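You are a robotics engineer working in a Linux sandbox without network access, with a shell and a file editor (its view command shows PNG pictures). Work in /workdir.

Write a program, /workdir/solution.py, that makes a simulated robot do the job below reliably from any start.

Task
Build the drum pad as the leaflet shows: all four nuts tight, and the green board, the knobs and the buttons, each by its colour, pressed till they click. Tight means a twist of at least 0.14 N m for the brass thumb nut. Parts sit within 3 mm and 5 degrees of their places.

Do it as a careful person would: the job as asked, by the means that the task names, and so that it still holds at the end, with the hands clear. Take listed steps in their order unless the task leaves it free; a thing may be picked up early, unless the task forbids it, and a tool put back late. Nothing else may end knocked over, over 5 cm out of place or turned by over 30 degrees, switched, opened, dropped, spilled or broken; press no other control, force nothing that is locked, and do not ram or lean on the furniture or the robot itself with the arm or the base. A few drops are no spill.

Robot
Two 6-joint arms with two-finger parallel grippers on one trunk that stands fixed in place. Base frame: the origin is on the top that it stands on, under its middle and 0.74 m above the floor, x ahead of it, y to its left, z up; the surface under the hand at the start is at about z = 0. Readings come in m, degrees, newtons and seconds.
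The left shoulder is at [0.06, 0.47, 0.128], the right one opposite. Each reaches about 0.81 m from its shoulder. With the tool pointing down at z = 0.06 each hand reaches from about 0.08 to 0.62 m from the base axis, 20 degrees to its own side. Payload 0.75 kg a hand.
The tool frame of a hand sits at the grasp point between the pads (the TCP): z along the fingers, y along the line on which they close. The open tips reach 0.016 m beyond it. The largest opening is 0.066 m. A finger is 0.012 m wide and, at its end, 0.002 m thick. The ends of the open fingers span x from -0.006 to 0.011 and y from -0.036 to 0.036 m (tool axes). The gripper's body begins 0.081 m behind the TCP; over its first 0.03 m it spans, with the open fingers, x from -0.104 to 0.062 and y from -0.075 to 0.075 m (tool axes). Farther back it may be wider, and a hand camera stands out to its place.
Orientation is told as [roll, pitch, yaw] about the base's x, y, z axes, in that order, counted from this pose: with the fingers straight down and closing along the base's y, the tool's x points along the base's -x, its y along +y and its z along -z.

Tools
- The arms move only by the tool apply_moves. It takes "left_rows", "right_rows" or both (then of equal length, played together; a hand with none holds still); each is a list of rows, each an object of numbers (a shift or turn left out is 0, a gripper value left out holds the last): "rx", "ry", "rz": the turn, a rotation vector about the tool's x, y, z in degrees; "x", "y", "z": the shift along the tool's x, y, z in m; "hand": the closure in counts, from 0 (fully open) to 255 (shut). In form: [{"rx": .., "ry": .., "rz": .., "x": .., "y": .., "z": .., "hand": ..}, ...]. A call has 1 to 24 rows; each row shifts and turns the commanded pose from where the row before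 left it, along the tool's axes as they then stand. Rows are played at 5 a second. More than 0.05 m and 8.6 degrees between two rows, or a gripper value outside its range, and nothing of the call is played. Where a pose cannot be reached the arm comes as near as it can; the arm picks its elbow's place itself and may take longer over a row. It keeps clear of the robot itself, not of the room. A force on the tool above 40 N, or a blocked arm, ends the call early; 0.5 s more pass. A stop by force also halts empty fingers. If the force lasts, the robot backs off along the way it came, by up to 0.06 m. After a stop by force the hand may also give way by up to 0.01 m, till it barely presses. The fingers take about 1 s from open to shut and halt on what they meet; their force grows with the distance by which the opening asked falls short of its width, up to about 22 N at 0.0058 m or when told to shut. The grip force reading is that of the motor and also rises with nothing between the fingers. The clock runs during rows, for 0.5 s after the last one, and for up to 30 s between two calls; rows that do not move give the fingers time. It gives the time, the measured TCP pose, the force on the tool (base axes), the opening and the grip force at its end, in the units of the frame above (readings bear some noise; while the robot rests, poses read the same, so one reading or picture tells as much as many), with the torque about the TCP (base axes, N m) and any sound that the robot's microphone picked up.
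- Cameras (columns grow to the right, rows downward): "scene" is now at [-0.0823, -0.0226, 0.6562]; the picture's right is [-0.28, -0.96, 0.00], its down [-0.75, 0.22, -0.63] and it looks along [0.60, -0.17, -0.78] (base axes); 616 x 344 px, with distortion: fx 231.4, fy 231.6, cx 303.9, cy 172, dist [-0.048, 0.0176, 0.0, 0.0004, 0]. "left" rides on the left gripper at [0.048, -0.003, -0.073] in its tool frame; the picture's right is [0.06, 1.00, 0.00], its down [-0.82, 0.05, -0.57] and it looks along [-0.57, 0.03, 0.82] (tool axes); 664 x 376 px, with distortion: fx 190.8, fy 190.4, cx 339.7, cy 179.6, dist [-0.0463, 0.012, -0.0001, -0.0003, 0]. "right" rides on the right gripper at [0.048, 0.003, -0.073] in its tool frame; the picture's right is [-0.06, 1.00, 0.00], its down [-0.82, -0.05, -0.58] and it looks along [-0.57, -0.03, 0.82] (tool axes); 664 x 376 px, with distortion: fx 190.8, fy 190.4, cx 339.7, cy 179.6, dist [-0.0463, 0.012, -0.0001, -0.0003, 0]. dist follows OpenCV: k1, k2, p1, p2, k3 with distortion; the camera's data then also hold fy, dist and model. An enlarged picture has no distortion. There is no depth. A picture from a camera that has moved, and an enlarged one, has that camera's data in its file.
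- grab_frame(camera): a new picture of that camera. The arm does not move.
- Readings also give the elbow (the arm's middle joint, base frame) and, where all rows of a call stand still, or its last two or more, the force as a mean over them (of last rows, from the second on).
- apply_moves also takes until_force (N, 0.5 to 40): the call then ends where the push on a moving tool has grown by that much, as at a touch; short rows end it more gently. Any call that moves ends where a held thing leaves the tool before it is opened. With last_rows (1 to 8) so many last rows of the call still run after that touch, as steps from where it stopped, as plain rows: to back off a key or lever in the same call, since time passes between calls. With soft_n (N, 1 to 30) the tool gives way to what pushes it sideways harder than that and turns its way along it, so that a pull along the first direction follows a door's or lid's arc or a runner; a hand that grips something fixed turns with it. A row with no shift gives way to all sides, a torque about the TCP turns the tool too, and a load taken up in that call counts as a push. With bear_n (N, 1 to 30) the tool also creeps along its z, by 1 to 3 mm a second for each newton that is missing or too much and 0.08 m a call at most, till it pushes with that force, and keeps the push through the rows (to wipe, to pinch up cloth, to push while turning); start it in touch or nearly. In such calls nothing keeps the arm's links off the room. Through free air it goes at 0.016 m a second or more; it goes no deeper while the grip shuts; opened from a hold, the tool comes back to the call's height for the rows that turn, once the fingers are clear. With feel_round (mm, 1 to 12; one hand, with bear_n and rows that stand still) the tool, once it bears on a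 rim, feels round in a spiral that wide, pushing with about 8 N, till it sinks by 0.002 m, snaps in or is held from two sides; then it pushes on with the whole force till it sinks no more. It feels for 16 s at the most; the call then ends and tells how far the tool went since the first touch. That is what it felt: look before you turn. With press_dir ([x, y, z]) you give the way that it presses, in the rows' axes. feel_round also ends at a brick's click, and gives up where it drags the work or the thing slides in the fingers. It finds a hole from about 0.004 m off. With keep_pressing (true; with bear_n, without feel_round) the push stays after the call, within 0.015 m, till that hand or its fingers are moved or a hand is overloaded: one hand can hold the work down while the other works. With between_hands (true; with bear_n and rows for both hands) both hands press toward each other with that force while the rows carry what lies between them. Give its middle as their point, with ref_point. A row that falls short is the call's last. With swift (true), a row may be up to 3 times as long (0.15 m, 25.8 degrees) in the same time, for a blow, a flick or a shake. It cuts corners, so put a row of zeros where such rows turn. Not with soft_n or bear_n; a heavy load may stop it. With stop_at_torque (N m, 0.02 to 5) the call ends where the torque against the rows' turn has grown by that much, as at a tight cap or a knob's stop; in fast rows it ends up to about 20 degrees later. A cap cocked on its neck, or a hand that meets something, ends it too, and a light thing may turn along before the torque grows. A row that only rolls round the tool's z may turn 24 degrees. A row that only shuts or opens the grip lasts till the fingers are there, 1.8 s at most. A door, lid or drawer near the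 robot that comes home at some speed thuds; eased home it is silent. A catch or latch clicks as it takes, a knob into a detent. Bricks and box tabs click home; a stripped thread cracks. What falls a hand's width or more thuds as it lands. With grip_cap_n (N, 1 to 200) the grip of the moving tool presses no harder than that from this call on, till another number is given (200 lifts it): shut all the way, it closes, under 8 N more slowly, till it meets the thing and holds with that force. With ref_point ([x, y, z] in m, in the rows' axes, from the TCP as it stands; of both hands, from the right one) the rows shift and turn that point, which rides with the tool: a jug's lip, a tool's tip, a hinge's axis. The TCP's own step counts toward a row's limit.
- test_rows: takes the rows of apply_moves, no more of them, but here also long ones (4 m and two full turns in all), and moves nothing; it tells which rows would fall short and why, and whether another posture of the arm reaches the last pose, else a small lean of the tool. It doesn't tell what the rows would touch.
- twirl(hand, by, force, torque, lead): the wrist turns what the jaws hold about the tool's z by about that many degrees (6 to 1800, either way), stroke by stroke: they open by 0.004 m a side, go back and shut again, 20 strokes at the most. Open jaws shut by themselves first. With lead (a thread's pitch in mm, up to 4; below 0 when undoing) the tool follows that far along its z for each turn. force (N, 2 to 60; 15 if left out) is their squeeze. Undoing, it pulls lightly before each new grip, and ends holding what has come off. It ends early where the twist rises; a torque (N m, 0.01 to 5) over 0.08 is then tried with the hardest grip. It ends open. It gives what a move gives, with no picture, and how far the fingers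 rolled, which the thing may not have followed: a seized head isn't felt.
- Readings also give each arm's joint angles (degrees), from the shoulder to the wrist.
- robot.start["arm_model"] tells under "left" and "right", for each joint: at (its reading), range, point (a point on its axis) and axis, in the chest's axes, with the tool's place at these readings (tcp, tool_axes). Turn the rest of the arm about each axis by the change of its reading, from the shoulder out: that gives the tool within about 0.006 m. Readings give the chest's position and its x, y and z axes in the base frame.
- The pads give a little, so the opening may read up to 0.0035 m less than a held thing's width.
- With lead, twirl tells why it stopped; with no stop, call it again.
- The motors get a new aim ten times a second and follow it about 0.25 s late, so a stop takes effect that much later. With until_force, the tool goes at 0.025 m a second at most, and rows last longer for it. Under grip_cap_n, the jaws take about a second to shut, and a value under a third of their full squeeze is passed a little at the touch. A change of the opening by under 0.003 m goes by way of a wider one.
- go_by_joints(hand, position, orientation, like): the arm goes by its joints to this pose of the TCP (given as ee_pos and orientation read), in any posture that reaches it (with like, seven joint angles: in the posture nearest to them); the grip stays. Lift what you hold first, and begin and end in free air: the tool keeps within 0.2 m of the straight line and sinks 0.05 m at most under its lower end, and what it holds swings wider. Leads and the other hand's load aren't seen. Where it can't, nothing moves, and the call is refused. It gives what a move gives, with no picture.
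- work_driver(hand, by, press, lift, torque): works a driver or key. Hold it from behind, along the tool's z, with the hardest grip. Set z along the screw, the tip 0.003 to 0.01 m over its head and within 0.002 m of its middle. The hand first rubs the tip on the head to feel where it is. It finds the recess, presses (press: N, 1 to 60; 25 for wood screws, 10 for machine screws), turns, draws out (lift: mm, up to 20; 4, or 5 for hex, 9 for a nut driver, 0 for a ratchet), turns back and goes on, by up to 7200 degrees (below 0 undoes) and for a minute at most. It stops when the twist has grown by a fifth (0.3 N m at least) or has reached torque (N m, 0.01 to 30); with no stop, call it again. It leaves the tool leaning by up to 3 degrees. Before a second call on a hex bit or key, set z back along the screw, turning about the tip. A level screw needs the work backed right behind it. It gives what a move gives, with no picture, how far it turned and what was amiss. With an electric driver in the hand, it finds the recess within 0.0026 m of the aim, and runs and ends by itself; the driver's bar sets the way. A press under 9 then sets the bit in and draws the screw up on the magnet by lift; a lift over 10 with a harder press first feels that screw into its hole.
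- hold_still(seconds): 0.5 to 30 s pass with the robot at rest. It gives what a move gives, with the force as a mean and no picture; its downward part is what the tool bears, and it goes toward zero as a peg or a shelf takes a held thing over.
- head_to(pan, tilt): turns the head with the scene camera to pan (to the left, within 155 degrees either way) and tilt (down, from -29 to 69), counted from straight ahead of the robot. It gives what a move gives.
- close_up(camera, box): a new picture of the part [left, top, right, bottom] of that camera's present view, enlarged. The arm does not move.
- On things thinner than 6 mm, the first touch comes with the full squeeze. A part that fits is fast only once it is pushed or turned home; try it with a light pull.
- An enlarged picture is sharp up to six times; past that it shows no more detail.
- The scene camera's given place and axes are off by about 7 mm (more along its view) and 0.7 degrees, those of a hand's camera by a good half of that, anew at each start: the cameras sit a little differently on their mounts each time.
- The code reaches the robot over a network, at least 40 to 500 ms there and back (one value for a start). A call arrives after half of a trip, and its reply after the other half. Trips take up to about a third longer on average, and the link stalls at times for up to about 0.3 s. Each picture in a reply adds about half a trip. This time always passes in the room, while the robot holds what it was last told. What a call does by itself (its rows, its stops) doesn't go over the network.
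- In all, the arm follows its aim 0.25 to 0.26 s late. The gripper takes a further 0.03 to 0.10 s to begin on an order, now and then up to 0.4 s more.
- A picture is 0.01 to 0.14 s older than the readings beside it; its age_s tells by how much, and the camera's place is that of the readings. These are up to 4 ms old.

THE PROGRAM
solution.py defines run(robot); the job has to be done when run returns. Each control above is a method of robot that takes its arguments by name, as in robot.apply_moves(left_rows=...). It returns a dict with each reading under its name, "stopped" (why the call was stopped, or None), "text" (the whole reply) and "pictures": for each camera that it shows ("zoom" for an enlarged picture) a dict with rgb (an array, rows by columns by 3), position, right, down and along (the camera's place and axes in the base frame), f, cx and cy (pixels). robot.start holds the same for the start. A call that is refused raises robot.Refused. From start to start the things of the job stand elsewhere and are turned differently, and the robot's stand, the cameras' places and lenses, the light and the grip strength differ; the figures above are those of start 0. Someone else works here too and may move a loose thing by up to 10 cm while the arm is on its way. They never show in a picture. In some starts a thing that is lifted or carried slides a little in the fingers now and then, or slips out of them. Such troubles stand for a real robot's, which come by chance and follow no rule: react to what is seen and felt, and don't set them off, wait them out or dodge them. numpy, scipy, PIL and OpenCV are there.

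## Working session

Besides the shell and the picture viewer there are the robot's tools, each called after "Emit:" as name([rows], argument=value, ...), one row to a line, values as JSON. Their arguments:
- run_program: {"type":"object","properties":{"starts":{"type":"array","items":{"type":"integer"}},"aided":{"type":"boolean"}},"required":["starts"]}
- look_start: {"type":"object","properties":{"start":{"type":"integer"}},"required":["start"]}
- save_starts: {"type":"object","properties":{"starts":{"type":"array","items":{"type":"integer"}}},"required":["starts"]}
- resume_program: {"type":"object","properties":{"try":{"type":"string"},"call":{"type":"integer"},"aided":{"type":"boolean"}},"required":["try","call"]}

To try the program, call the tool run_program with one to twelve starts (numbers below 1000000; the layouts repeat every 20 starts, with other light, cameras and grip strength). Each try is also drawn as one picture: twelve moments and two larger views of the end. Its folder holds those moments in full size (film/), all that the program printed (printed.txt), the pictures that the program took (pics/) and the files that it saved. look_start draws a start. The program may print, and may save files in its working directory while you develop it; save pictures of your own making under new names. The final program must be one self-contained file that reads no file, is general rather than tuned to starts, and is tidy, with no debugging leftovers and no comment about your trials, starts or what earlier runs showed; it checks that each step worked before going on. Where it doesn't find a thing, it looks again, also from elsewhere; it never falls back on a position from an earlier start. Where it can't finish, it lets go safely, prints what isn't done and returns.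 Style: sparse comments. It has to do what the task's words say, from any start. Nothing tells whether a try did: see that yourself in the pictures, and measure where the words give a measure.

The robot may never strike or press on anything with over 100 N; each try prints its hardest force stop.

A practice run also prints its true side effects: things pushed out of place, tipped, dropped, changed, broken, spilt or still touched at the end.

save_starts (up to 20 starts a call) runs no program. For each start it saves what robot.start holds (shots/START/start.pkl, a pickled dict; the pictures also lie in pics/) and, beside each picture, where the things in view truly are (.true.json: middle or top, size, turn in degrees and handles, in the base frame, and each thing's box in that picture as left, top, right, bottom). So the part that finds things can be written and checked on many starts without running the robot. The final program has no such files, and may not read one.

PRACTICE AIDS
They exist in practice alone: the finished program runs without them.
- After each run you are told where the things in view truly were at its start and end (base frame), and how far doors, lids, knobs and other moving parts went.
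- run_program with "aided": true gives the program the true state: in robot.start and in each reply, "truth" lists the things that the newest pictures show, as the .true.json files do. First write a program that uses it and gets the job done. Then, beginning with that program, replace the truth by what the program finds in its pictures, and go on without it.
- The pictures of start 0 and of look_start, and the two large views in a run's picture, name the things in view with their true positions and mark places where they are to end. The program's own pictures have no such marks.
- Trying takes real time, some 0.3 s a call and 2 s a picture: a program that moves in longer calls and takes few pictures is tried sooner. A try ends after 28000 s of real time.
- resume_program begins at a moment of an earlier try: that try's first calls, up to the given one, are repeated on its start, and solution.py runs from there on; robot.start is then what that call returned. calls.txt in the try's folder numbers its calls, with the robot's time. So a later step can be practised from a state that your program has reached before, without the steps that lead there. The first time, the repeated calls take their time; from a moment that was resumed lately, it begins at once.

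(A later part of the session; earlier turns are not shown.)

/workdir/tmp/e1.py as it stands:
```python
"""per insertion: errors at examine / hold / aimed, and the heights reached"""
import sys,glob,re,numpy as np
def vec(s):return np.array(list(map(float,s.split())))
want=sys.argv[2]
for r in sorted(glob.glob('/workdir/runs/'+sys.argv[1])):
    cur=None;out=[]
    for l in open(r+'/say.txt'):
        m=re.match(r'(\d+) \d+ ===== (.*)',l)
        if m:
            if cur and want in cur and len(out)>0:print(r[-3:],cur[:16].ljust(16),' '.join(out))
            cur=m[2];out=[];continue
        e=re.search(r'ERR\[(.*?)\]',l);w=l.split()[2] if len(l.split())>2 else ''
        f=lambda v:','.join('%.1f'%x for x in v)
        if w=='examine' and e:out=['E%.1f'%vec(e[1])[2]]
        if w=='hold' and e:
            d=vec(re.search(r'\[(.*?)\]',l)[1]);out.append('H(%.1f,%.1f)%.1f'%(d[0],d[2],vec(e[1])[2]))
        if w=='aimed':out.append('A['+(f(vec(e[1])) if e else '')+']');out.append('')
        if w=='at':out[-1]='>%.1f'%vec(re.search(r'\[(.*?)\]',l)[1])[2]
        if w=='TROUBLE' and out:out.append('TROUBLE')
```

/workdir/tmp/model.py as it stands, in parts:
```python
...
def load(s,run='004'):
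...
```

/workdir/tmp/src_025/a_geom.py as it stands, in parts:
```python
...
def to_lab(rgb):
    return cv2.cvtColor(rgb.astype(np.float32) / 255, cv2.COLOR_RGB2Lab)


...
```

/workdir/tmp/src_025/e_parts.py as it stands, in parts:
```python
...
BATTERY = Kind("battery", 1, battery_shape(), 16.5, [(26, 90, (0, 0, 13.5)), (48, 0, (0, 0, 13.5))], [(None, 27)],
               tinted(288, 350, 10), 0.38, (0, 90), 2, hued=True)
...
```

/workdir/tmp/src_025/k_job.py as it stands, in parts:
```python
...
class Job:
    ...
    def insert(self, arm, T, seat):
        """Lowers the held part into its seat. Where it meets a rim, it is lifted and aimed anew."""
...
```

View /workdir/runs/028_start162/film.png

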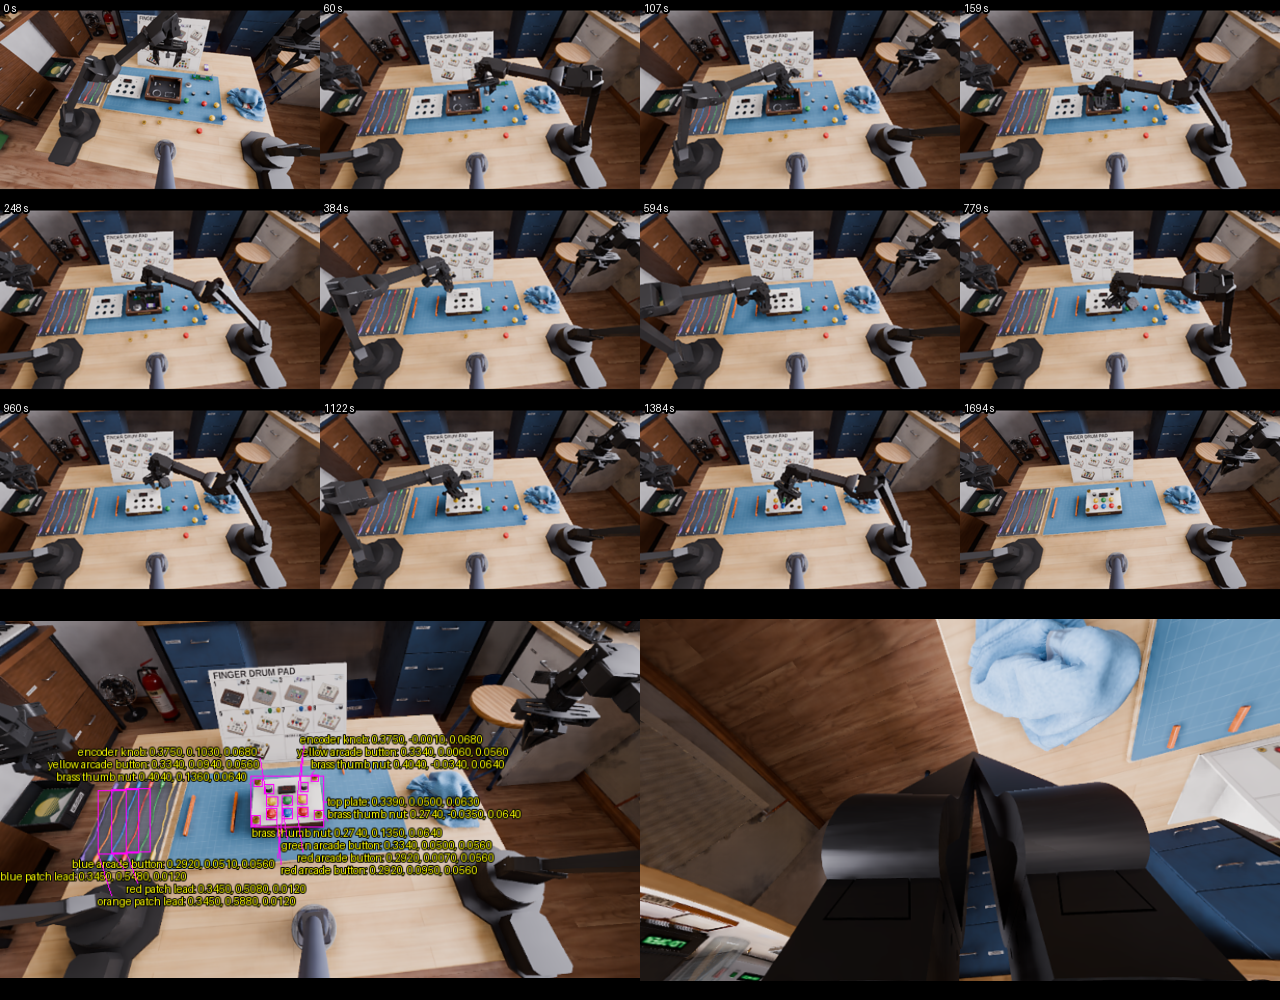

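```bash
cd /workdir && cp -r src tmp/src_028 && cp solution.py tmp/solution_028.py && ls runs/028_start162 runs/028_start162/film && ls runs/028_start162/pics | wc -l && ls runs/028_start162/pics | head -8 && head -c 1500 runs/028_start162/calls.txt; cat runs/028_start162/printed.txt | cut -c1-300
```

```text
runs/028_start162:
calls.txt
film
film.png
pics
printed.txt
solution.py

runs/028_start162/film:
00_0s.png
01_60s.png
02_107s.png
03_159s.png
04_248s.png
05_384s.png
06_594s.png
07_779s.png
08_960s.png
09_1122s.png
10_1384s.png
11_1694s.png
456
000_left.json
000_left.png
000_right.json
000_right.png
000_scene.json
000_scene.png
007_scene.json
007_scene.png
1 0.9 s go_by_joints
2 5.2 s apply_moves
3 6.2 s go_by_joints
4 8.6 s apply_moves
5 10.1 s head_to
6 10.4 s grab_frame
7 11.2 s close_up
8 11.7 s close_up
9 12.4 s close_up
10 12.9 s close_up
11 13.4 s close_up
12 13.9 s close_up
13 14.4 s close_up
14 14.9 s close_up
15 15.4 s close_up
16 22.9 s apply_moves
17 23.2 s close_up
18 25.7 s apply_moves
19 26.1 s grab_frame
20 29.7 s apply_moves
21 30.0 s grab_frame
22 33.4 s apply_moves
23 33.8 s grab_frame
24 37.3 s apply_moves
25 37.6 s grab_frame
26 41.5 s apply_moves
27 45.5 s apply_moves
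28 45.9 s close_up
29 48.4 s apply_moves
30 48.7 s grab_frame
31 52.5 s apply_moves
32 52.8 s grab_frame
33 56.1 s apply_moves
34 56.5 s grab_frame
35 60.0 s apply_moves
36 60.3 s grab_frame
37 64.4 s apply_moves
38 64.7 s grab_frame
39 65.3 s close_up
40 68.9 s apply_moves
41 70.6 s apply_moves
42 71.8 s apply_moves
43 73.8 s apply_moves
44 74.2 s close_up
45 77.6 s apply_moves
46 78.0 s grab_frame
47 78.5 s close_up
48 80.6 s apply_moves
49 82.0 s apply_moves
50 83.7 s apply_moves
51 85.5 s apply_moves
52 86.7 s apply_moves
53 88.6 s apply_moves
54 88.9 s close_up
55 94.5 s apply_moves
56 98.8 s apply_moves
57 99.1 s grab_frame
58 101.4 s apply_moves
59 103.0 s apply_moves
60 104.4 s apply_moves
61 105.7 s apply_moves
62 106.9 s apply_moves
63 108.2 s apply_moves
64 109.4 s apply_moves
65 111.2 s apply_moves
66 116.4 s apply_moves
67 120.5 s apply_moves
68 120.8 s grab_frame
69 121.4 s close_up
70 125.2 s apply_moves
71 126.8 s apply_moves
middle blue button: the middle blue button doesn't go in
The drum pad is built.
```

```bash
cd /workdir && awk 'NF>4' runs/028_start162/calls.txt | head -40; cat runs/028_start162/pics/007_scene.json | head -c 900; echo; ls runs/028_start162/pics | grep png | tr '\n' ' ' | head -c 5000; cat tmp/w.py; cat dbg.py
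```

```text
{"position": [-0.0847, -0.0064, 0.6495], "right": [-0.085, -0.9964, 0.0], "down": [-0.8265, 0.0705, -0.5585], "along": [0.5565, -0.0475, -0.8295], "f": 242.3, "cx": 303.9, "cy": 172.0, "fy": 242.5, "dist": [-0.048, 0.0176, 0.0, 0.0004, 0], "model": "radial", "age_s": 0.086}
000_left.png 000_right.png 000_scene.png 007_scene.png 008_zoom.png 009_zoom.png 010_zoom.png 011_zoom.png 012_zoom.png 013_zoom.png 014_zoom.png 015_zoom.png 016_zoom.png 019_zoom.png 021_left.png 024_left.png 026_left.png 029_left.png 033_zoom.png 035_right.png 038_right.png 040_right.png 043_right.png 045_right.png 046_zoom.png 053_zoom.png 056_right.png 057_zoom.png 065_zoom.png 070_left.png 084_right.png 085_zoom.png 091_zoom.png 094_right.png 095_zoom.png 1002_zoom.png 1004_right.png 1015_right.png 1016_zoom.png 1021_zoom.png 1023_right.png 1024_zoom.png 1034_zoom.png 1038_left.png 1050_right.png 1051_zoom.png 1057_zoom.png 1059_right.png 105_right.png 1060_zoom.png 106_zoom.png 1070_zoom.png 1072_right.png 115_right.png 116_zoom.png 124_right.png 125_zoom.png 135_right.png 136_zoom.png 147_right.png 148_zoom.png 158_zoom.png 162_right.png 163_zoom.png 169_zoom.png 171_right.png 172_zoom.png 180_zoom.png 184_left.png 185_zoom.png 191_zoom.png 194_left.png 195_zoom.png 197_zoom.png 210_left.png 211_zoom.png 213_zoom.png 232_zoom.png 234_zoom.png 236_left.png 237_zoom.png 243_zoom.png 246_left.png 247_zoom.png 255_zoom.png 257_left.png 258_zoom.png 267_zoom.png 276_zoom.png 284_zoom.png 290_zoom.png 299_zoom.png 309_zoom.png 316_zoom.png 328_zoom.png 339_zoom.png 342_zoom.png 345_left.png 346_zoom.png 351_zoom.png 353_left.png 354_zoom.png 364_left.png 365_zoom.png 374_zoom.png 376_left.png 377_zoom.png 388_zoom.png 397_zoom.png 405_zoom.png 414_zoom.png 423_zoom.png 429_zoom.png 438_zoom.png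 449_zoom.png 459_zoom.png 462_zoom.png 465_left.png 466_zoom.png 471_zoom.png 473_left.png 474_zoom.png 484_zoom.png 489_right.png 490_zoom.png 499_zoom.png 506_zoom.png 516_zoom.png 524_zoom.png 531_zoom.png 540_zoom.png 549_zoom.png 561_zoom.png 571_zoom.png 574_zoom.png 576_right.png 577_zoom.png 583_zoom.png 586_right.png 587_zoom.png 597_zoom.png 599_right.png 600_zoom.png 610_zoom.png 618_zoom.png 628_zoom.png 636_zoom.png 644_zoom.png 654_zoom.png 664_zoom.png 674_zoom.png 685_zoom.png 689_zoom.png 691_right.png 692_zoom.png 698_zoom.png 700_right.png 701_zoom.png 712_zoom.png 715_left.png 729_left.png 730_zoom.png 736_zoom.png 738_left.png 739_zoom.png 747_zoom.png 749_left.png 760_right.png 761_zoom.png 766_zoom.png 768_right.png 769_zoom.png 780_zoom.png 782_right.png 792_right.png 793_zoom.png 795_right.png 796_zoom.png 802_zoom.png 804_right.png 810_right.png 811_zoom.png 813_right.png 814_zoom.png 819_zoom.png 821_right.png 822_zoom.png 833_zoom.png 837_left.png 848_right.png 849_zoom.png 855_zoom.png 857_right.png 858_zoom.png 867_right.png 868_zoom.png 877_right.png 878_zoom.png 888_right.png 889_zoom.png 895_right.png 896_zoom.png 905_right.png 906_zoom.png 914_right.png 915_zoom.png 924_right.png 925_zoom.png 936_right.png 942_zoom.png 943_zoom.png 944_zoom.png 945_zoom.png 946_zoom.png 947_zoom.png 948_zoom.png 950_left.png 951_zoom.png 957_zoom.png 959_left.png 960_zoom.png 969_zoom.png 971_left.png 982_right.png 983_zoom.png 988_zoom.png 990_right.png 991_zoom.png """python3 tmp/w.py cols scale RUN:n,n RUN:n  -> pictures with fitted parts"""
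import sys;sys.path.insert(0,'/workdir')
from dev import *
ims=[]
for a in sys.argv[3:]:
    run,ns=a.split(':');L=Log(run.replace('_','_start'));P={v['pic']:v for n,v in L.of('part')}
    for n in map(int,ns.split(',')):
        p=L.pic(n);p.rgb=(255*(p.rgb/255.)**.75).astype(np.uint8);v=P.get(n)
        im=draw(p,[k for k in KINDS if k.name==v['kind']][0].shape,inv(p.cam)@v['pose'],1) if v else Image.fromarray(p.rgb)
        ims.append(label(im,'%s %d'%(run,n)))
mont(ims,'/workdir/tmp/a.png',int(sys.argv[1]),float(sys.argv[2]))
import pickle as _pk, time as _tm, os as _os
np.set_printoptions(precision=2, suppress=True, linewidth=200)
U6 = np.r_[[MM] * 3, [DEG] * 3]
class _D: c = None; back = None; t = 0.0; n = 0; truth = {}; log = None; txt = None; robot = None; echo = False
def _fmt(v):
    if isinstance(v, (float, np.floating)): return '%.2f' % v
    if isinstance(v, np.ndarray): return '[' + ' '.join('%.1f' % x for x in v.ravel()) + ']'
    return str(v)
def say(*a):
    s = '%d %.0f ' % (_D.n, _D.t) + ' '.join(map(_fmt, a))
    if _D.txt: _D.txt.write(s + '\n'); _D.txt.flush()
    elif _D.echo: print(s)
def note(*a):
    if _D.log: _pk.dump((_D.n,) + a, _D.log); _D.log.flush()
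def extra(r):
    return ' | '.join(l for l in r['text'].splitlines() if not l.startswith(('t:', 'left_', 'right_', 'chest', 'head pan')) and 'joints allow' not in l)
def note_picture(pic, arm=None, found=None):
    pic.n = _D.n
    note('pic', dict(cam=pic.cam, side=arm and arm.side, q=arm and arm.q, mount=arm and arm.mount, width=arm and arm.width,
                     hidden=None if pic.hidden is None else cv2.imencode('.png', pic.hidden.astype(np.uint8))[1],
                     found=found and (found.pose, found.info, found.share, found.count), error=arm and arm.error, base=arm and arm.bench.base))
def note_move(arm, reply): note('move', dict(side=arm.side, command=arm.command, q=arm.q, tracked=arm.tracked, force=arm.force, pose=arm.pose))
def note_follow(arm, last): note('follow', dict(side=arm.side, goal=last, way=arm.way, qc=arm.link.angles(arm.command), q=arm.q, tracked=arm.tracked, held=arm.held and arm.held.kind.name))
class Spy:
    def __init__(s, robot):
        s._r, s.start, s.Refused = robot, robot.start, robot.Refused
        _D.log, _D.txt, _D.robot = open('log.pkl', 'wb'), open('say.txt', 'w'), s
        _D.truth = robot.start.get('truth')
        if robot.start.get('t', 1) > 0:
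            path = open('/workdir/tmp/resume%s' % _os.getcwd().split('start')[-1].split('_')[0]).read()
            _D.back = open(path, 'rb'); s.start, _D.n, _D.t = _pk.load(_D.back)
        note('start', s.start)
        pl = [t['centre'] for t in s.start.get('truth') or [] if t['name'] == 'top plate']
        if pl: _D.c = np.array([pl[0][0], pl[0][1] - .232, 0])
    def __getattr__(s, name):
        f = getattr(s._r, name)
        def g(**k):
            _D.n += 1
            r = f(**k)
            _D.t = r.get('t', _D.t)
            if r.get('truth'): _D.truth = r['truth']
            note('call', name, k, {a: b for a, b in r.items() if a != 'pictures'})
            if 't' in r and extra(r): say('   >', name, extra(r)[:400])
            return r
        return g

_NAMES = {'block battery': BATTERY, 'small loudspeaker': SPEAKER, 'top plate': PLATE, 'encoder board': BOARD, 'brass thumb nut': NUT, 'yellow arcade button': YELLOW_BUTTON,
          'green arcade button': GREEN_BUTTON, 'red arcade button': RED_BUTTON, 'blue arcade button': BLUE_BUTTON, 'encoder knob': KNOB}
def _near(kind, p):
    ts = [t for t in _D.truth or [] if _NAMES.get(t['name']) is kind]
    return min(ts, key=lambda t: norm(t['centre'] - _D.c - p)) if ts and _D.c is not None else None
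def versus(part, pic):
    note('part', dict(kind=part.kind.name, pose=part.pose, pic=pic.n))
    t = _near(part.kind, part.middle)
    return '' if t is None else 'ERR%s tilt %d/%d foot %.0f' % (_fmt((part.middle - t['centre'] + _D.c) / MM), part.tilt / DEG, t['tilt'], t['foot_top_z'][0] / MM)
def nut_truth(stud):
    t = _near(NUT, stud + EZ * .066)
    return '' if t is None else 'TRUE%s yaw %d tilt %d' % (_fmt((t['centre'] - _D.c) / MM), t['yaw'], t['tilt'])
def _table():
    g = {k: v for k, v in globals().items() if isinstance(v, (type, Kind))}
    g.update({'seat%d' % k: v for k, v in enumerate(SEATS)}); g['robot'] = _D.robot
    return g
def checkpoint(job, label):
    say('=====', label)
    if not _D.log: return
    ids = {id(v): k for k, v in _table().items()}
    for part in job.bench.parts + job.bench.blanks + list(job.filled.values()): part.patch = part.rivals = None
    if job.head.whole: job.head.whole._lab = None
    class P(_pk.Pickler):
        def persistent_id(s, o): return ids.get(id(o))
    with open('check_%d.pkl' % _D.n, 'wb') as f:
        _pk.dump((_D.robot.start, _D.n, _D.t), f); P(f).dump(job)
    if _D.t > float(open("/workdir/tmp/cap").read()) or _os.path.exists('/workdir/tmp/until') and label.startswith(open('/workdir/tmp/until').read().strip()): raise _D.robot.Refused('until')
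def resumed(job, robot):
    if not _D.back: return job
    class U(_pk.Unpickler):
        def persistent_load(s, k): return _table()[k]
    old = U(_D.back).load()
    for new, was in zip([job, job.bench, job.head] + job.arms, [old, old.bench, old.head] + old.arms):
        for k, v in new.__dict__.items(): was.__dict__.setdefault(k, v)
    return old
def _guard(f):
    def g(*a, **k):
        try: return f(*a, **k)
        except (Trouble, _D.robot.Refused): raise
        except Exception:
            import traceback; say('CRASH', traceback.format_exc()); raise Trouble('crash')
    return g
Job.fill, Job.recover = _guard(Job.fill), _guard(Job.recover)
```

```bash
cd /workdir && cat > tmp/m.py <<'E'
"""python3 tmp/m.py cols scale RUN:n,n ...  -> raw pictures of a run"""
import sys,glob
from PIL import Image,ImageDraw
import numpy as np
ims=[]
for a in sys.argv[3:]:
    run,ns=a.split(':')
    for n in ns.split(','):
        f=glob.glob('/workdir/runs/%s/pics/%03d_*.png'%(run.replace('_','_start'),int(n)))[0]
        im=Image.fromarray((255*(np.array(Image.open(f).convert('RGB'))/255.)**.75).astype(np.uint8))
        s=float(sys.argv[2]);im=im.resize((int(664*s),int(376*s)),Image.LANCZOS)
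        d=ImageDraw.Draw(im);d.rectangle([0,0,90,12],fill='black');d.text((2,0),'%s %s'%(run,n),fill='yellow');ims.append(im)
c=int(sys.argv[1]);w,h=ims[0].size
out=Image.new('RGB',(c*w,-(-len(ims)//c)*h))
for i,im in enumerate(ims):out.paste(im,(i%c*w,i//c*h))
out.save('/workdir/tmp/a.png')
E
python3 tmp/m.py 3 0.7 028_162:849,855,857,858,868,889,925,951,957,969,983,991; grep -E "^(7[89][0-9]|8[0-9][0-9]) " runs/028_start162/calls.txt | awk '{printf "%s:%s:%s ", $1,$2,substr($4,1,2)}'
```

```text
780:1319.6:ap 781:1320.8:ap 782:1322.0:ap 783:1323.3:ap 784:1324.5:ap 785:1326.3:ap 786:1330.8:ap 787:1334.0:ap 788:1334.4:gr 789:1334.9:cl 790:1338.3:ap 791:1339.7:ap 792:1341.3:ap 793:1342.5:ap 794:1344.6:ap 795:1344.9:cl 796:1349.2:ap 797:1349.5:gr 798:1350.0:cl 799:1352.3:ap 800:1353.9:ap 801:1355.4:ap 802:1356.8:ap 803:1358.2:ap 804:1359.9:ap 805:1361.7:ap 806:1363.5:ap 807:1363.9:gr 808:1364.4:cl 809:1366.5:ap 810:1367.9:ap 811:1369.4:ap 812:1370.8:ap 813:1372.2:ap 814:1373.9:ap 815:1375.7:ap 816:1377.5:ap 817:1377.8:gr 818:1378.4:cl 819:1380.4:ap 820:1382.3:ap 821:1383.7:ap 822:1385.1:ap 823:1386.5:ap 824:1388.4:ap 825:1390.2:ap 826:1392.1:ap 827:1392.4:gr 828:1392.9:cl 829:1395.0:ap 830:1396.6:ap 831:1398.3:ap 832:1400.1:ap 833:1401.9:ap 834:1402.2:gr 835:1402.8:cl 836:1404.8:ap 837:1406.7:ap 838:1408.1:ap 839:1409.6:ap 840:1411.0:ap 841:1412.6:ap 842:1414.5:ap 843:1416.3:ap 844:1416.6:gr 845:1417.2:cl 846:1419.2:ap 847:1420.9:ap 848:1422.3:ap 849:1423.8:ap 850:1425.4:ap 851:1427.2:ap 852:1429.1:ap 853:1429.4:gr 854:1430.0:cl 855:1432.0:ap 856:1433.9:ap 857:1435.3:ap 858:1436.7:ap 859:1438.2:ap 860:1439.8:ap 861:1441.7:ap 862:1443.5:ap 863:1443.8:gr 864:1444.4:cl 865:1446.5:ap 866:1447.9:ap 867:1449.3:ap 868:1450.7:ap 869:1452.4:ap 870:1454.2:ap 871:1456.0:ap 872:1457.9:ap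 873:1462.5:ap 874:1462.8:gr 875:1465.2:ap 876:1466.9:ap 877:1468.1:ap 878:1470.2:ap 879:1474.4:ap 880:1474.8:cl 881:1475.3:cl 882:1475.8:cl 883:1476.3:cl 884:1476.8:cl 885:1477.2:cl 886:1477.7:cl 887:1484.7:ap 888:1485.0:gr 889:1485.5:cl 890:1489.0:ap 891:1490.4:ap 892:1491.9:ap 893:1493.1:ap 894:1495.1:ap 895:1495.5:cl 896:1498.6:ap 897:1499.0:gr 898:1499.5:cl 899:1501.6:ap 
```

View /workdir/tmp/a.png

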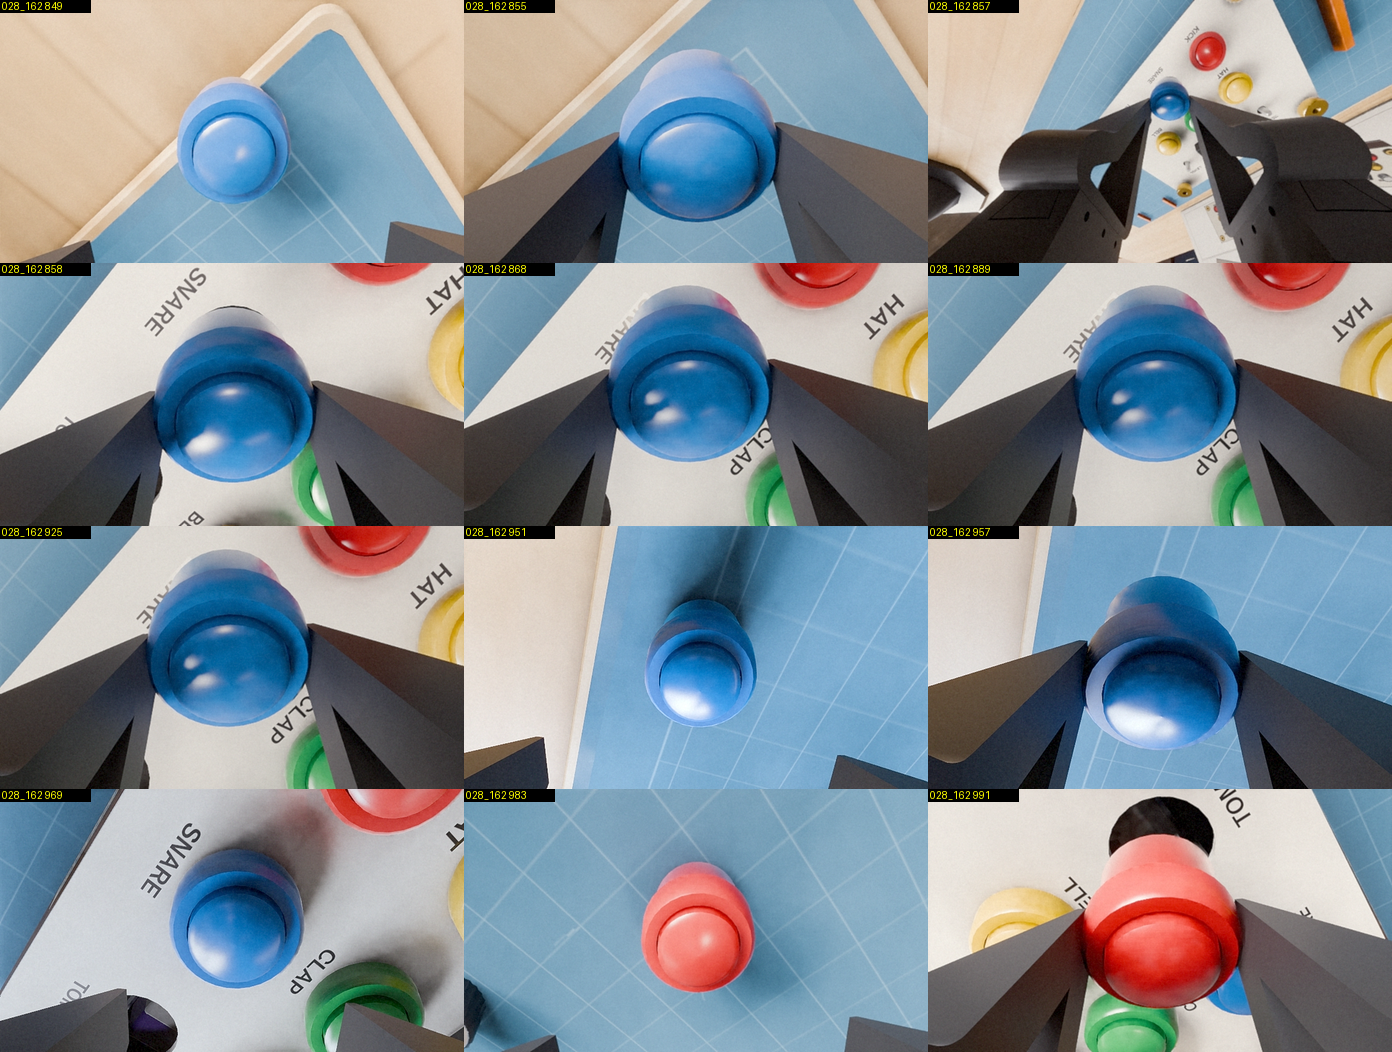

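```bash
cd /workdir && cat > tmp/inside.py <<'E'
"""last hand picture of the battery in its bay, plus last whole view of the open case"""
import sys,glob,json,re,subprocess
import numpy as np
from PIL import Image
sys.path.insert(0,'/workdir')
import importlib.util
sp=importlib.util.spec_from_file_location('S','/workdir/tmp/solution_028.py');S=importlib.util.module_from_spec(sp);sp.loader.exec_module(S)
args=[]
for d in sorted(glob.glob('/workdir/runs/%s_start*'%sys.argv[1])):
    fs=sorted(glob.glob(d+'/pics/*_zoom.png'),key=lambda f:int(f.split('/')[-1].split('_')[0]))
    last=None
    for f in fs[10:70]:
        j=json.load(open(f[:-3]+'json'))
        if j['position'][2]>.5: continue
        lab=S.to_lab(np.array(Image.open(f).convert('RGB')))[100:280,200:460]
        if S.BATTERY.colour(lab).mean()>.12: last=f
    args.append('%s:%s'%(d.split('/')[-1].replace('_start','_'),last.split('/')[-1].split('_')[0]))
print(args)
subprocess.run(['python3','/workdir/tmp/m.py','3','0.7']+args)
E
python3 tmp/inside.py 028; python3 - <<'E'
import sys;sys.path.insert(0,'/workdir')
import pickle
f=open('/workdir/runs/025_start121/log.pkl','rb')
last=None
try:
    while 1:
        r=pickle.load(f)
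        if r[1]=='call' and r[4].get('truth'):
            for t in r[4]['truth']:
                if 'nut' in t['name']: last=t
except EOFError: pass
print(last)
E
```

```text
['028_160:139', '028_161:134', '028_162:180', '028_163:121', '028_164:140', '028_165:128', '028_166:129', '028_167:131', '028_168:148', '028_169:134', '028_170:138', '028_171:146']
{'name': 'brass thumb nut', 'centre': [0.274, -0.035, 0.064], 'size': [0.022, 0.022, 0.013], 'yaw': -71.0, 'tilt': 0, 'foot_top_z': [0.058, 0.071]}
```

View /workdir/tmp/a.png

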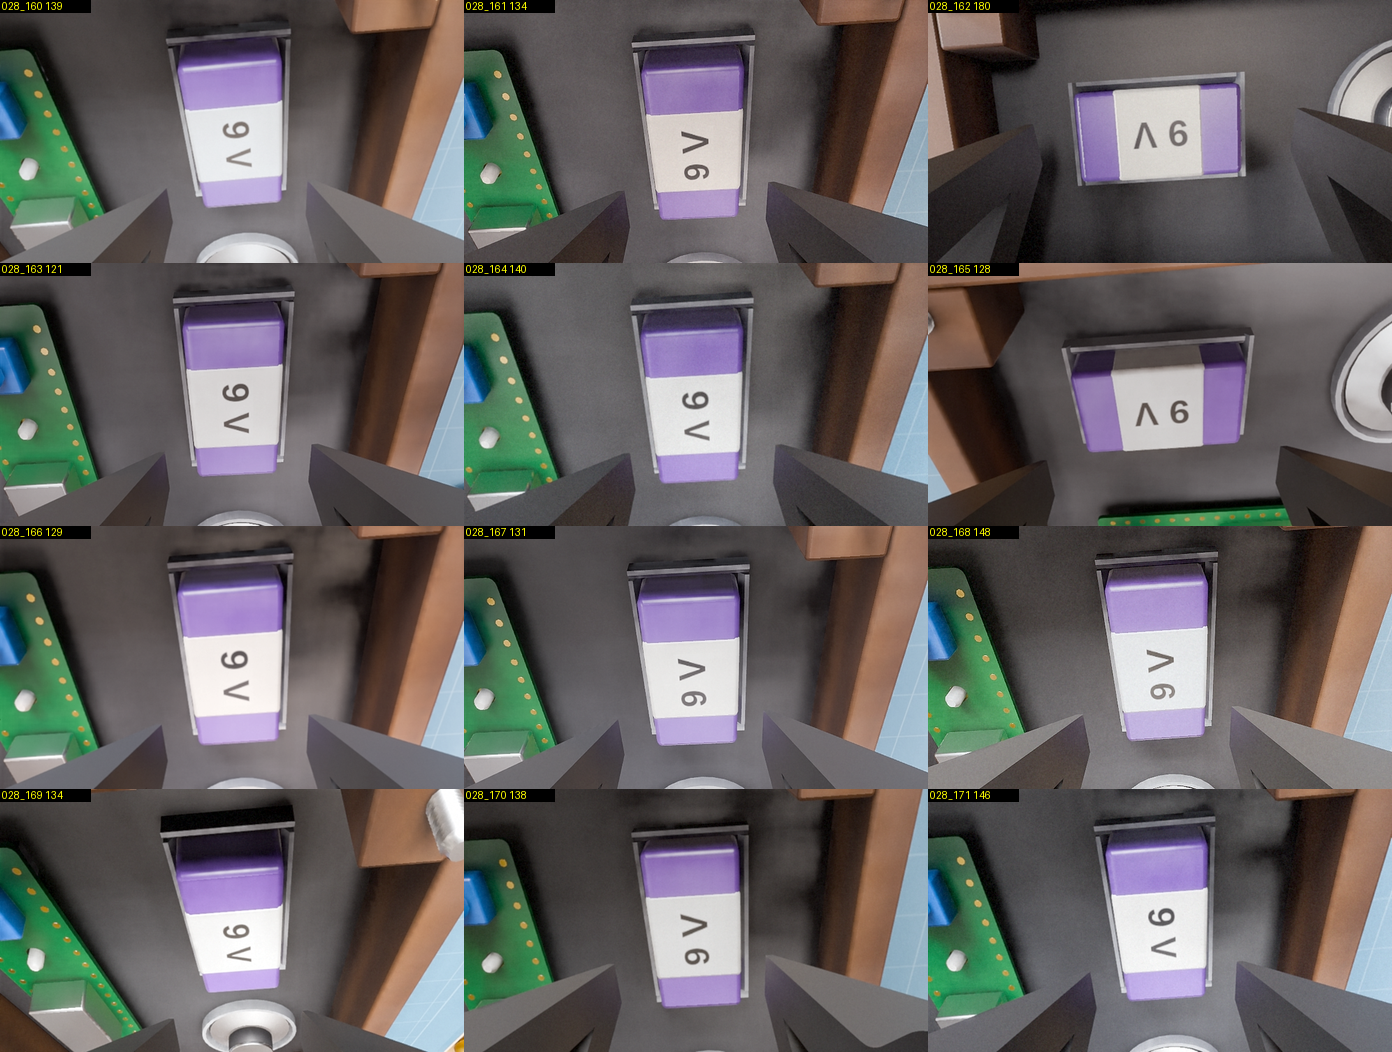

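```bash
cd /workdir && cat tmp/leaf.py; ls runs | sed 's/_start.*//' | uniq -c | tr '\n' ' '; ls runs/001*/pics | head -60; ls pics | head
```

```text
import sys;sys.path.insert(0,'/workdir');sys.path.insert(0,'/workdir/tmp')
from dev import *
import model,ba
KIT=case_outside()+case_inside()+mat_shape()+plate_shape().at(place(0,232,21.3))
Ps=model.load(1)
sc=[P for P in Ps if P.cam=='scene' and P.box]
f=fit([(P,P.T) for P in sc],KIT,np.eye(4),spread(15,.7),[25,16,10,6,4,2,1.5])
V=[]
for P in Ps:
    if P.cam=='scene':P.F=inv(f.pose)@P.T;V.append(P)
for P in [p for p in Ps if p.cam!='scene'][::2]:
    g=ba.wide(P,KIT,P.T);P.F=g.pose
    if g.share>.5:V.append(P)
x=dict(x=205.,y=0.,hw=220.,h=280.,lean=15.)
def sh(x):
    a=x['lean']*DEG;up=np.array([np.sin(a),0,np.cos(a)]);n=np.array([-np.cos(a),0,np.sin(a)]);o=np.array([x['x'],x['y'],1]);e=Edges();t=np.linspace(.03,.97,40)[:,None]
    for p,q,w in((o+EY*x['hw'],o+EY*x['hw']+up*x['h'],EY),(o-EY*x['hw'],o-EY*x['hw']+up*x['h'],-EY),(o+EY*x['hw'],o-EY*x['hw'],-up),(o+EY*x['hw']+up*x['h'],o-EY*x['hw']+up*x['h'],up)):
        e+=Edges.of((p+t*(q-p))*MM,unit(q-p),n,w,ANY,crease=True)
    return e
b=lambda x:[(P,sh(x).at(inv(P.F))) for P in V]
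tune(b,x,dict(x=20,y=20,hw=20,h=50,lean=10),[30,30,20,20,12,12,8,5,3,2]);print(x)
B=b(x);mont([draw(p,s,np.eye(4),.8) for p,s in [B[0],B[1],B[2],B[-1],B[-2],B[8]]],'/workdir/tmp/a.png',3)
      1 002       1 003       4 004       3 005       1 006       1 007       1 008       6 009       2 010       1 011       1 012       1 013       1 014       1 015       1 016       1 017       1 018      12 019       8 020      12 021       1 022       1 023      10 024      12 025       1 026      10 027      12 028 ls: cannot access 'runs/001*/pics': No such file or directory
```

```bash
cd /workdir && ls runs/002* runs/003* | head -30; ls runs/002*/pics | head -40 | tr '\n' ' '; ls start0 start0/pics; ls tmp/*.png; cat exp/e1.py | head -40
```

```text
runs/002_start0:
calls.txt
film
film.png
pics
printed.txt
solution.py
z0.png
z1.png
z2.png
z3.png
z4.png
z5.png
z6.png

runs/003_start0:
calls.txt
film
film.png
log.pkl
pics
printed.txt
solution.py
000_left.json 000_left.png 000_right.json 000_right.png 000_scene.json 000_scene.png 001_zoom.json 001_zoom.png 002_zoom.json 002_zoom.png 003_zoom.json 003_zoom.png 004_zoom.json 004_zoom.png 005_zoom.json 005_zoom.png 006_zoom.json 006_zoom.png 007_zoom.json 007_zoom.png start0:
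pics

start0/pics:
000_left.json
000_left.png
000_right.json
000_right.png
000_scene.json
000_scene.png
tmp/a.png
tmp/b.png
def run(robot):
    bench=Bench([Linkage(robot.start,s).shoulder for s in('left','right')])
    L,R=(Arm(robot,s,bench) for s in('left','right'))
    L.park();R.park()
    head=Head(robot,bench);head.find_kit();tr={}
    robot.grab_frame(camera='scene');truth=list(_D.truth)
    head.tiles();head.zoom(np.array([.26,0,.13]),.16)
    pl=[t for t in truth if t['name']=='top plate'][0]['centre'];c=np.array([pl[0],pl[1]-.232,0]);note('truth',truth,c)
    R.travel(R.over(np.array([-.12,-.2,.17])),.03);R.picture(FINGER_BOX);R.set_opening(WIDEST);R.find_fingers()
    for p,lean,turn in(((-.03,-.03,.15),10,0),((-.05,-.12,.12),0,50),((0,0,.12),30,0),((-.02,-.1,.12),0,-50),((-.02,-.1,.12),0,-110),((-.05,-.1,.1),5,0)):
        R.travel(R.over(np.array(p),lean*DEG,turn*DEG),WIDEST);R.look()
    say(R.error/np.r_[[DEG]*6,U6,U6])
    k=0
    for t in sorted(truth,key=lambda t:R.bearing(np.array(t['centre'])-c)):
        if t['name']=='top plate':continue
        p=np.array(t['centre'])-c;k+=1
        for lean in((0,20,35,45) if k%2 else (25,35,45,0)):
            T=R.over(p,lean*DEG);H=shifted(T,-T[:3,2]*(.045 if 'board' in t['name'] else .02)+[0,0,.06-p[2]])
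            if R.leeway(R.solve(H))>5*DEG and R.clearance([H],WIDEST,bench.obstacles())[0]>.005:break
        else:continue
        R.travel(H);R.look();R.zoom(p,.075 if 'board' in t['name'] else .035);note('part',t,p);say(t['name'],lean)
        if k%3==0 or t['tilt']>10:
            g=H[:3,3]-[0,0,.012];R.settle(g,within=.3*MM);R.zoom(p,.035);note('part',t,p)
    for p,lean,turn,z in(((.036,-.03,.1),25,20,(.036,0,.03)),((-.065,-.085,.1),10,0,(-.065,-.085,.06)),((-.09,-.12,.1),35,0,(-.065,-.085,.06)),((-.03,0,.1),25,0,(-.03,0,.02))):
        R.travel(R.over(np.array(p),lean*DEG,turn*DEG),WIDEST);R.look();R.zoom(np.array(z),.04 if z[1]==0 else .015)
```

```bash
cd /workdir && python3 tmp/m.py 2 1.05 002_0:1,2,3,4,5,6
```

```text
(no output)
```

View /workdir/tmp/a.png

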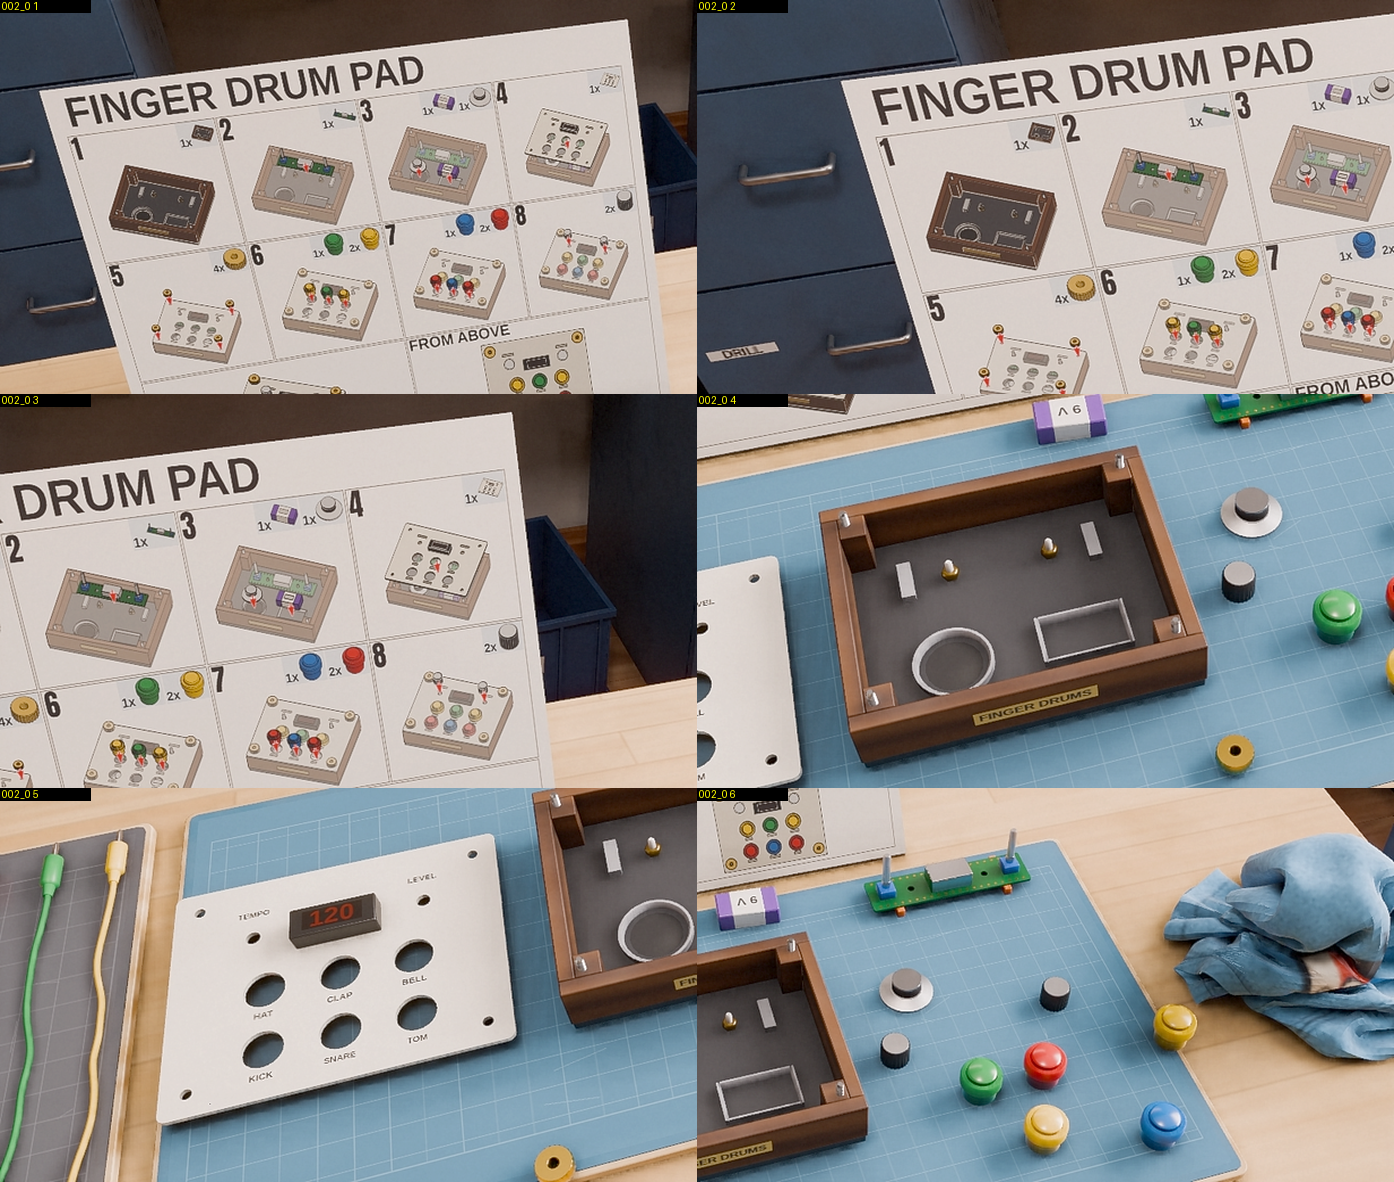

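```bash
cd /workdir && cat > tmp/pl.py <<'E'
"""python3 tmp/pl.py RUN from to : list pictures with camera position"""
import sys,glob,json
d='/workdir/runs/'+sys.argv[1].replace('_','_start')
fs=sorted(glob.glob(d+'/pics/*.json'),key=lambda f:int(f.split('/')[-1].split('_')[0]))
out=[]
for f in fs:
    n,c=f.split('/')[-1][:-5].split('_')
    if int(sys.argv[2])<=int(n)<=int(sys.argv[3]):
        p=json.load(open(f))['position'];out.append('%s%s'%(n,'H' if p[2]>.5 else c[0]+'(%d,%d)'%(p[0]*100,p[1]*100)))
print(' '.join(out))
E
python3 tmp/pl.py 028_163 380 640
```

```text
390z(27,7) 394H 396r(15,-14) 397z(15,-14) 399r(17,-7) 400z(17,-7) 406z(17,-7) 408r(52,-35) 416r(46,-17) 417z(46,-17) 419r(22,-1) 420z(22,-1) 426z(23,-2) 428r(28,-12) 429z(28,-12) 439z(28,-12) 441r(36,-6) 442z(36,-6) 452z(36,-5) 460z(36,-5) 467z(36,-5) 477z(36,-5) 485z(36,-5) 492z(36,-5) 501z(33,-12) 513z(33,-12) 524z(33,-12) 527H 528H 529H 530H 531H 532H 533H 534H 536r(45,-10) 538r(35,-5) 540r(45,-30) 542r(27,-36) 544r(15,-16) 548l(45,12) 550l(33,30) 552l(15,15) 556H 557H 558H 559H 560H 561H 562H 564r(43,-29) 565z(43,-29) 567r(48,-26) 568z(48,-26) 574z(48,-26) 577r(38,-15) 578z(38,-15) 588z(38,-15) 591r(49,-7) 592z(49,-7) 599z(49,-6) 609z(49,-6) 616z(49,-6) 624z(49,-6) 632z(49,-6) 640z(49,-6)
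```

```bash
cd /workdir && python3 tmp/m.py 3 0.7 028_163:397,406,408,416,417,528,530,540,542,559,565,568
```

```text
(no output)
```

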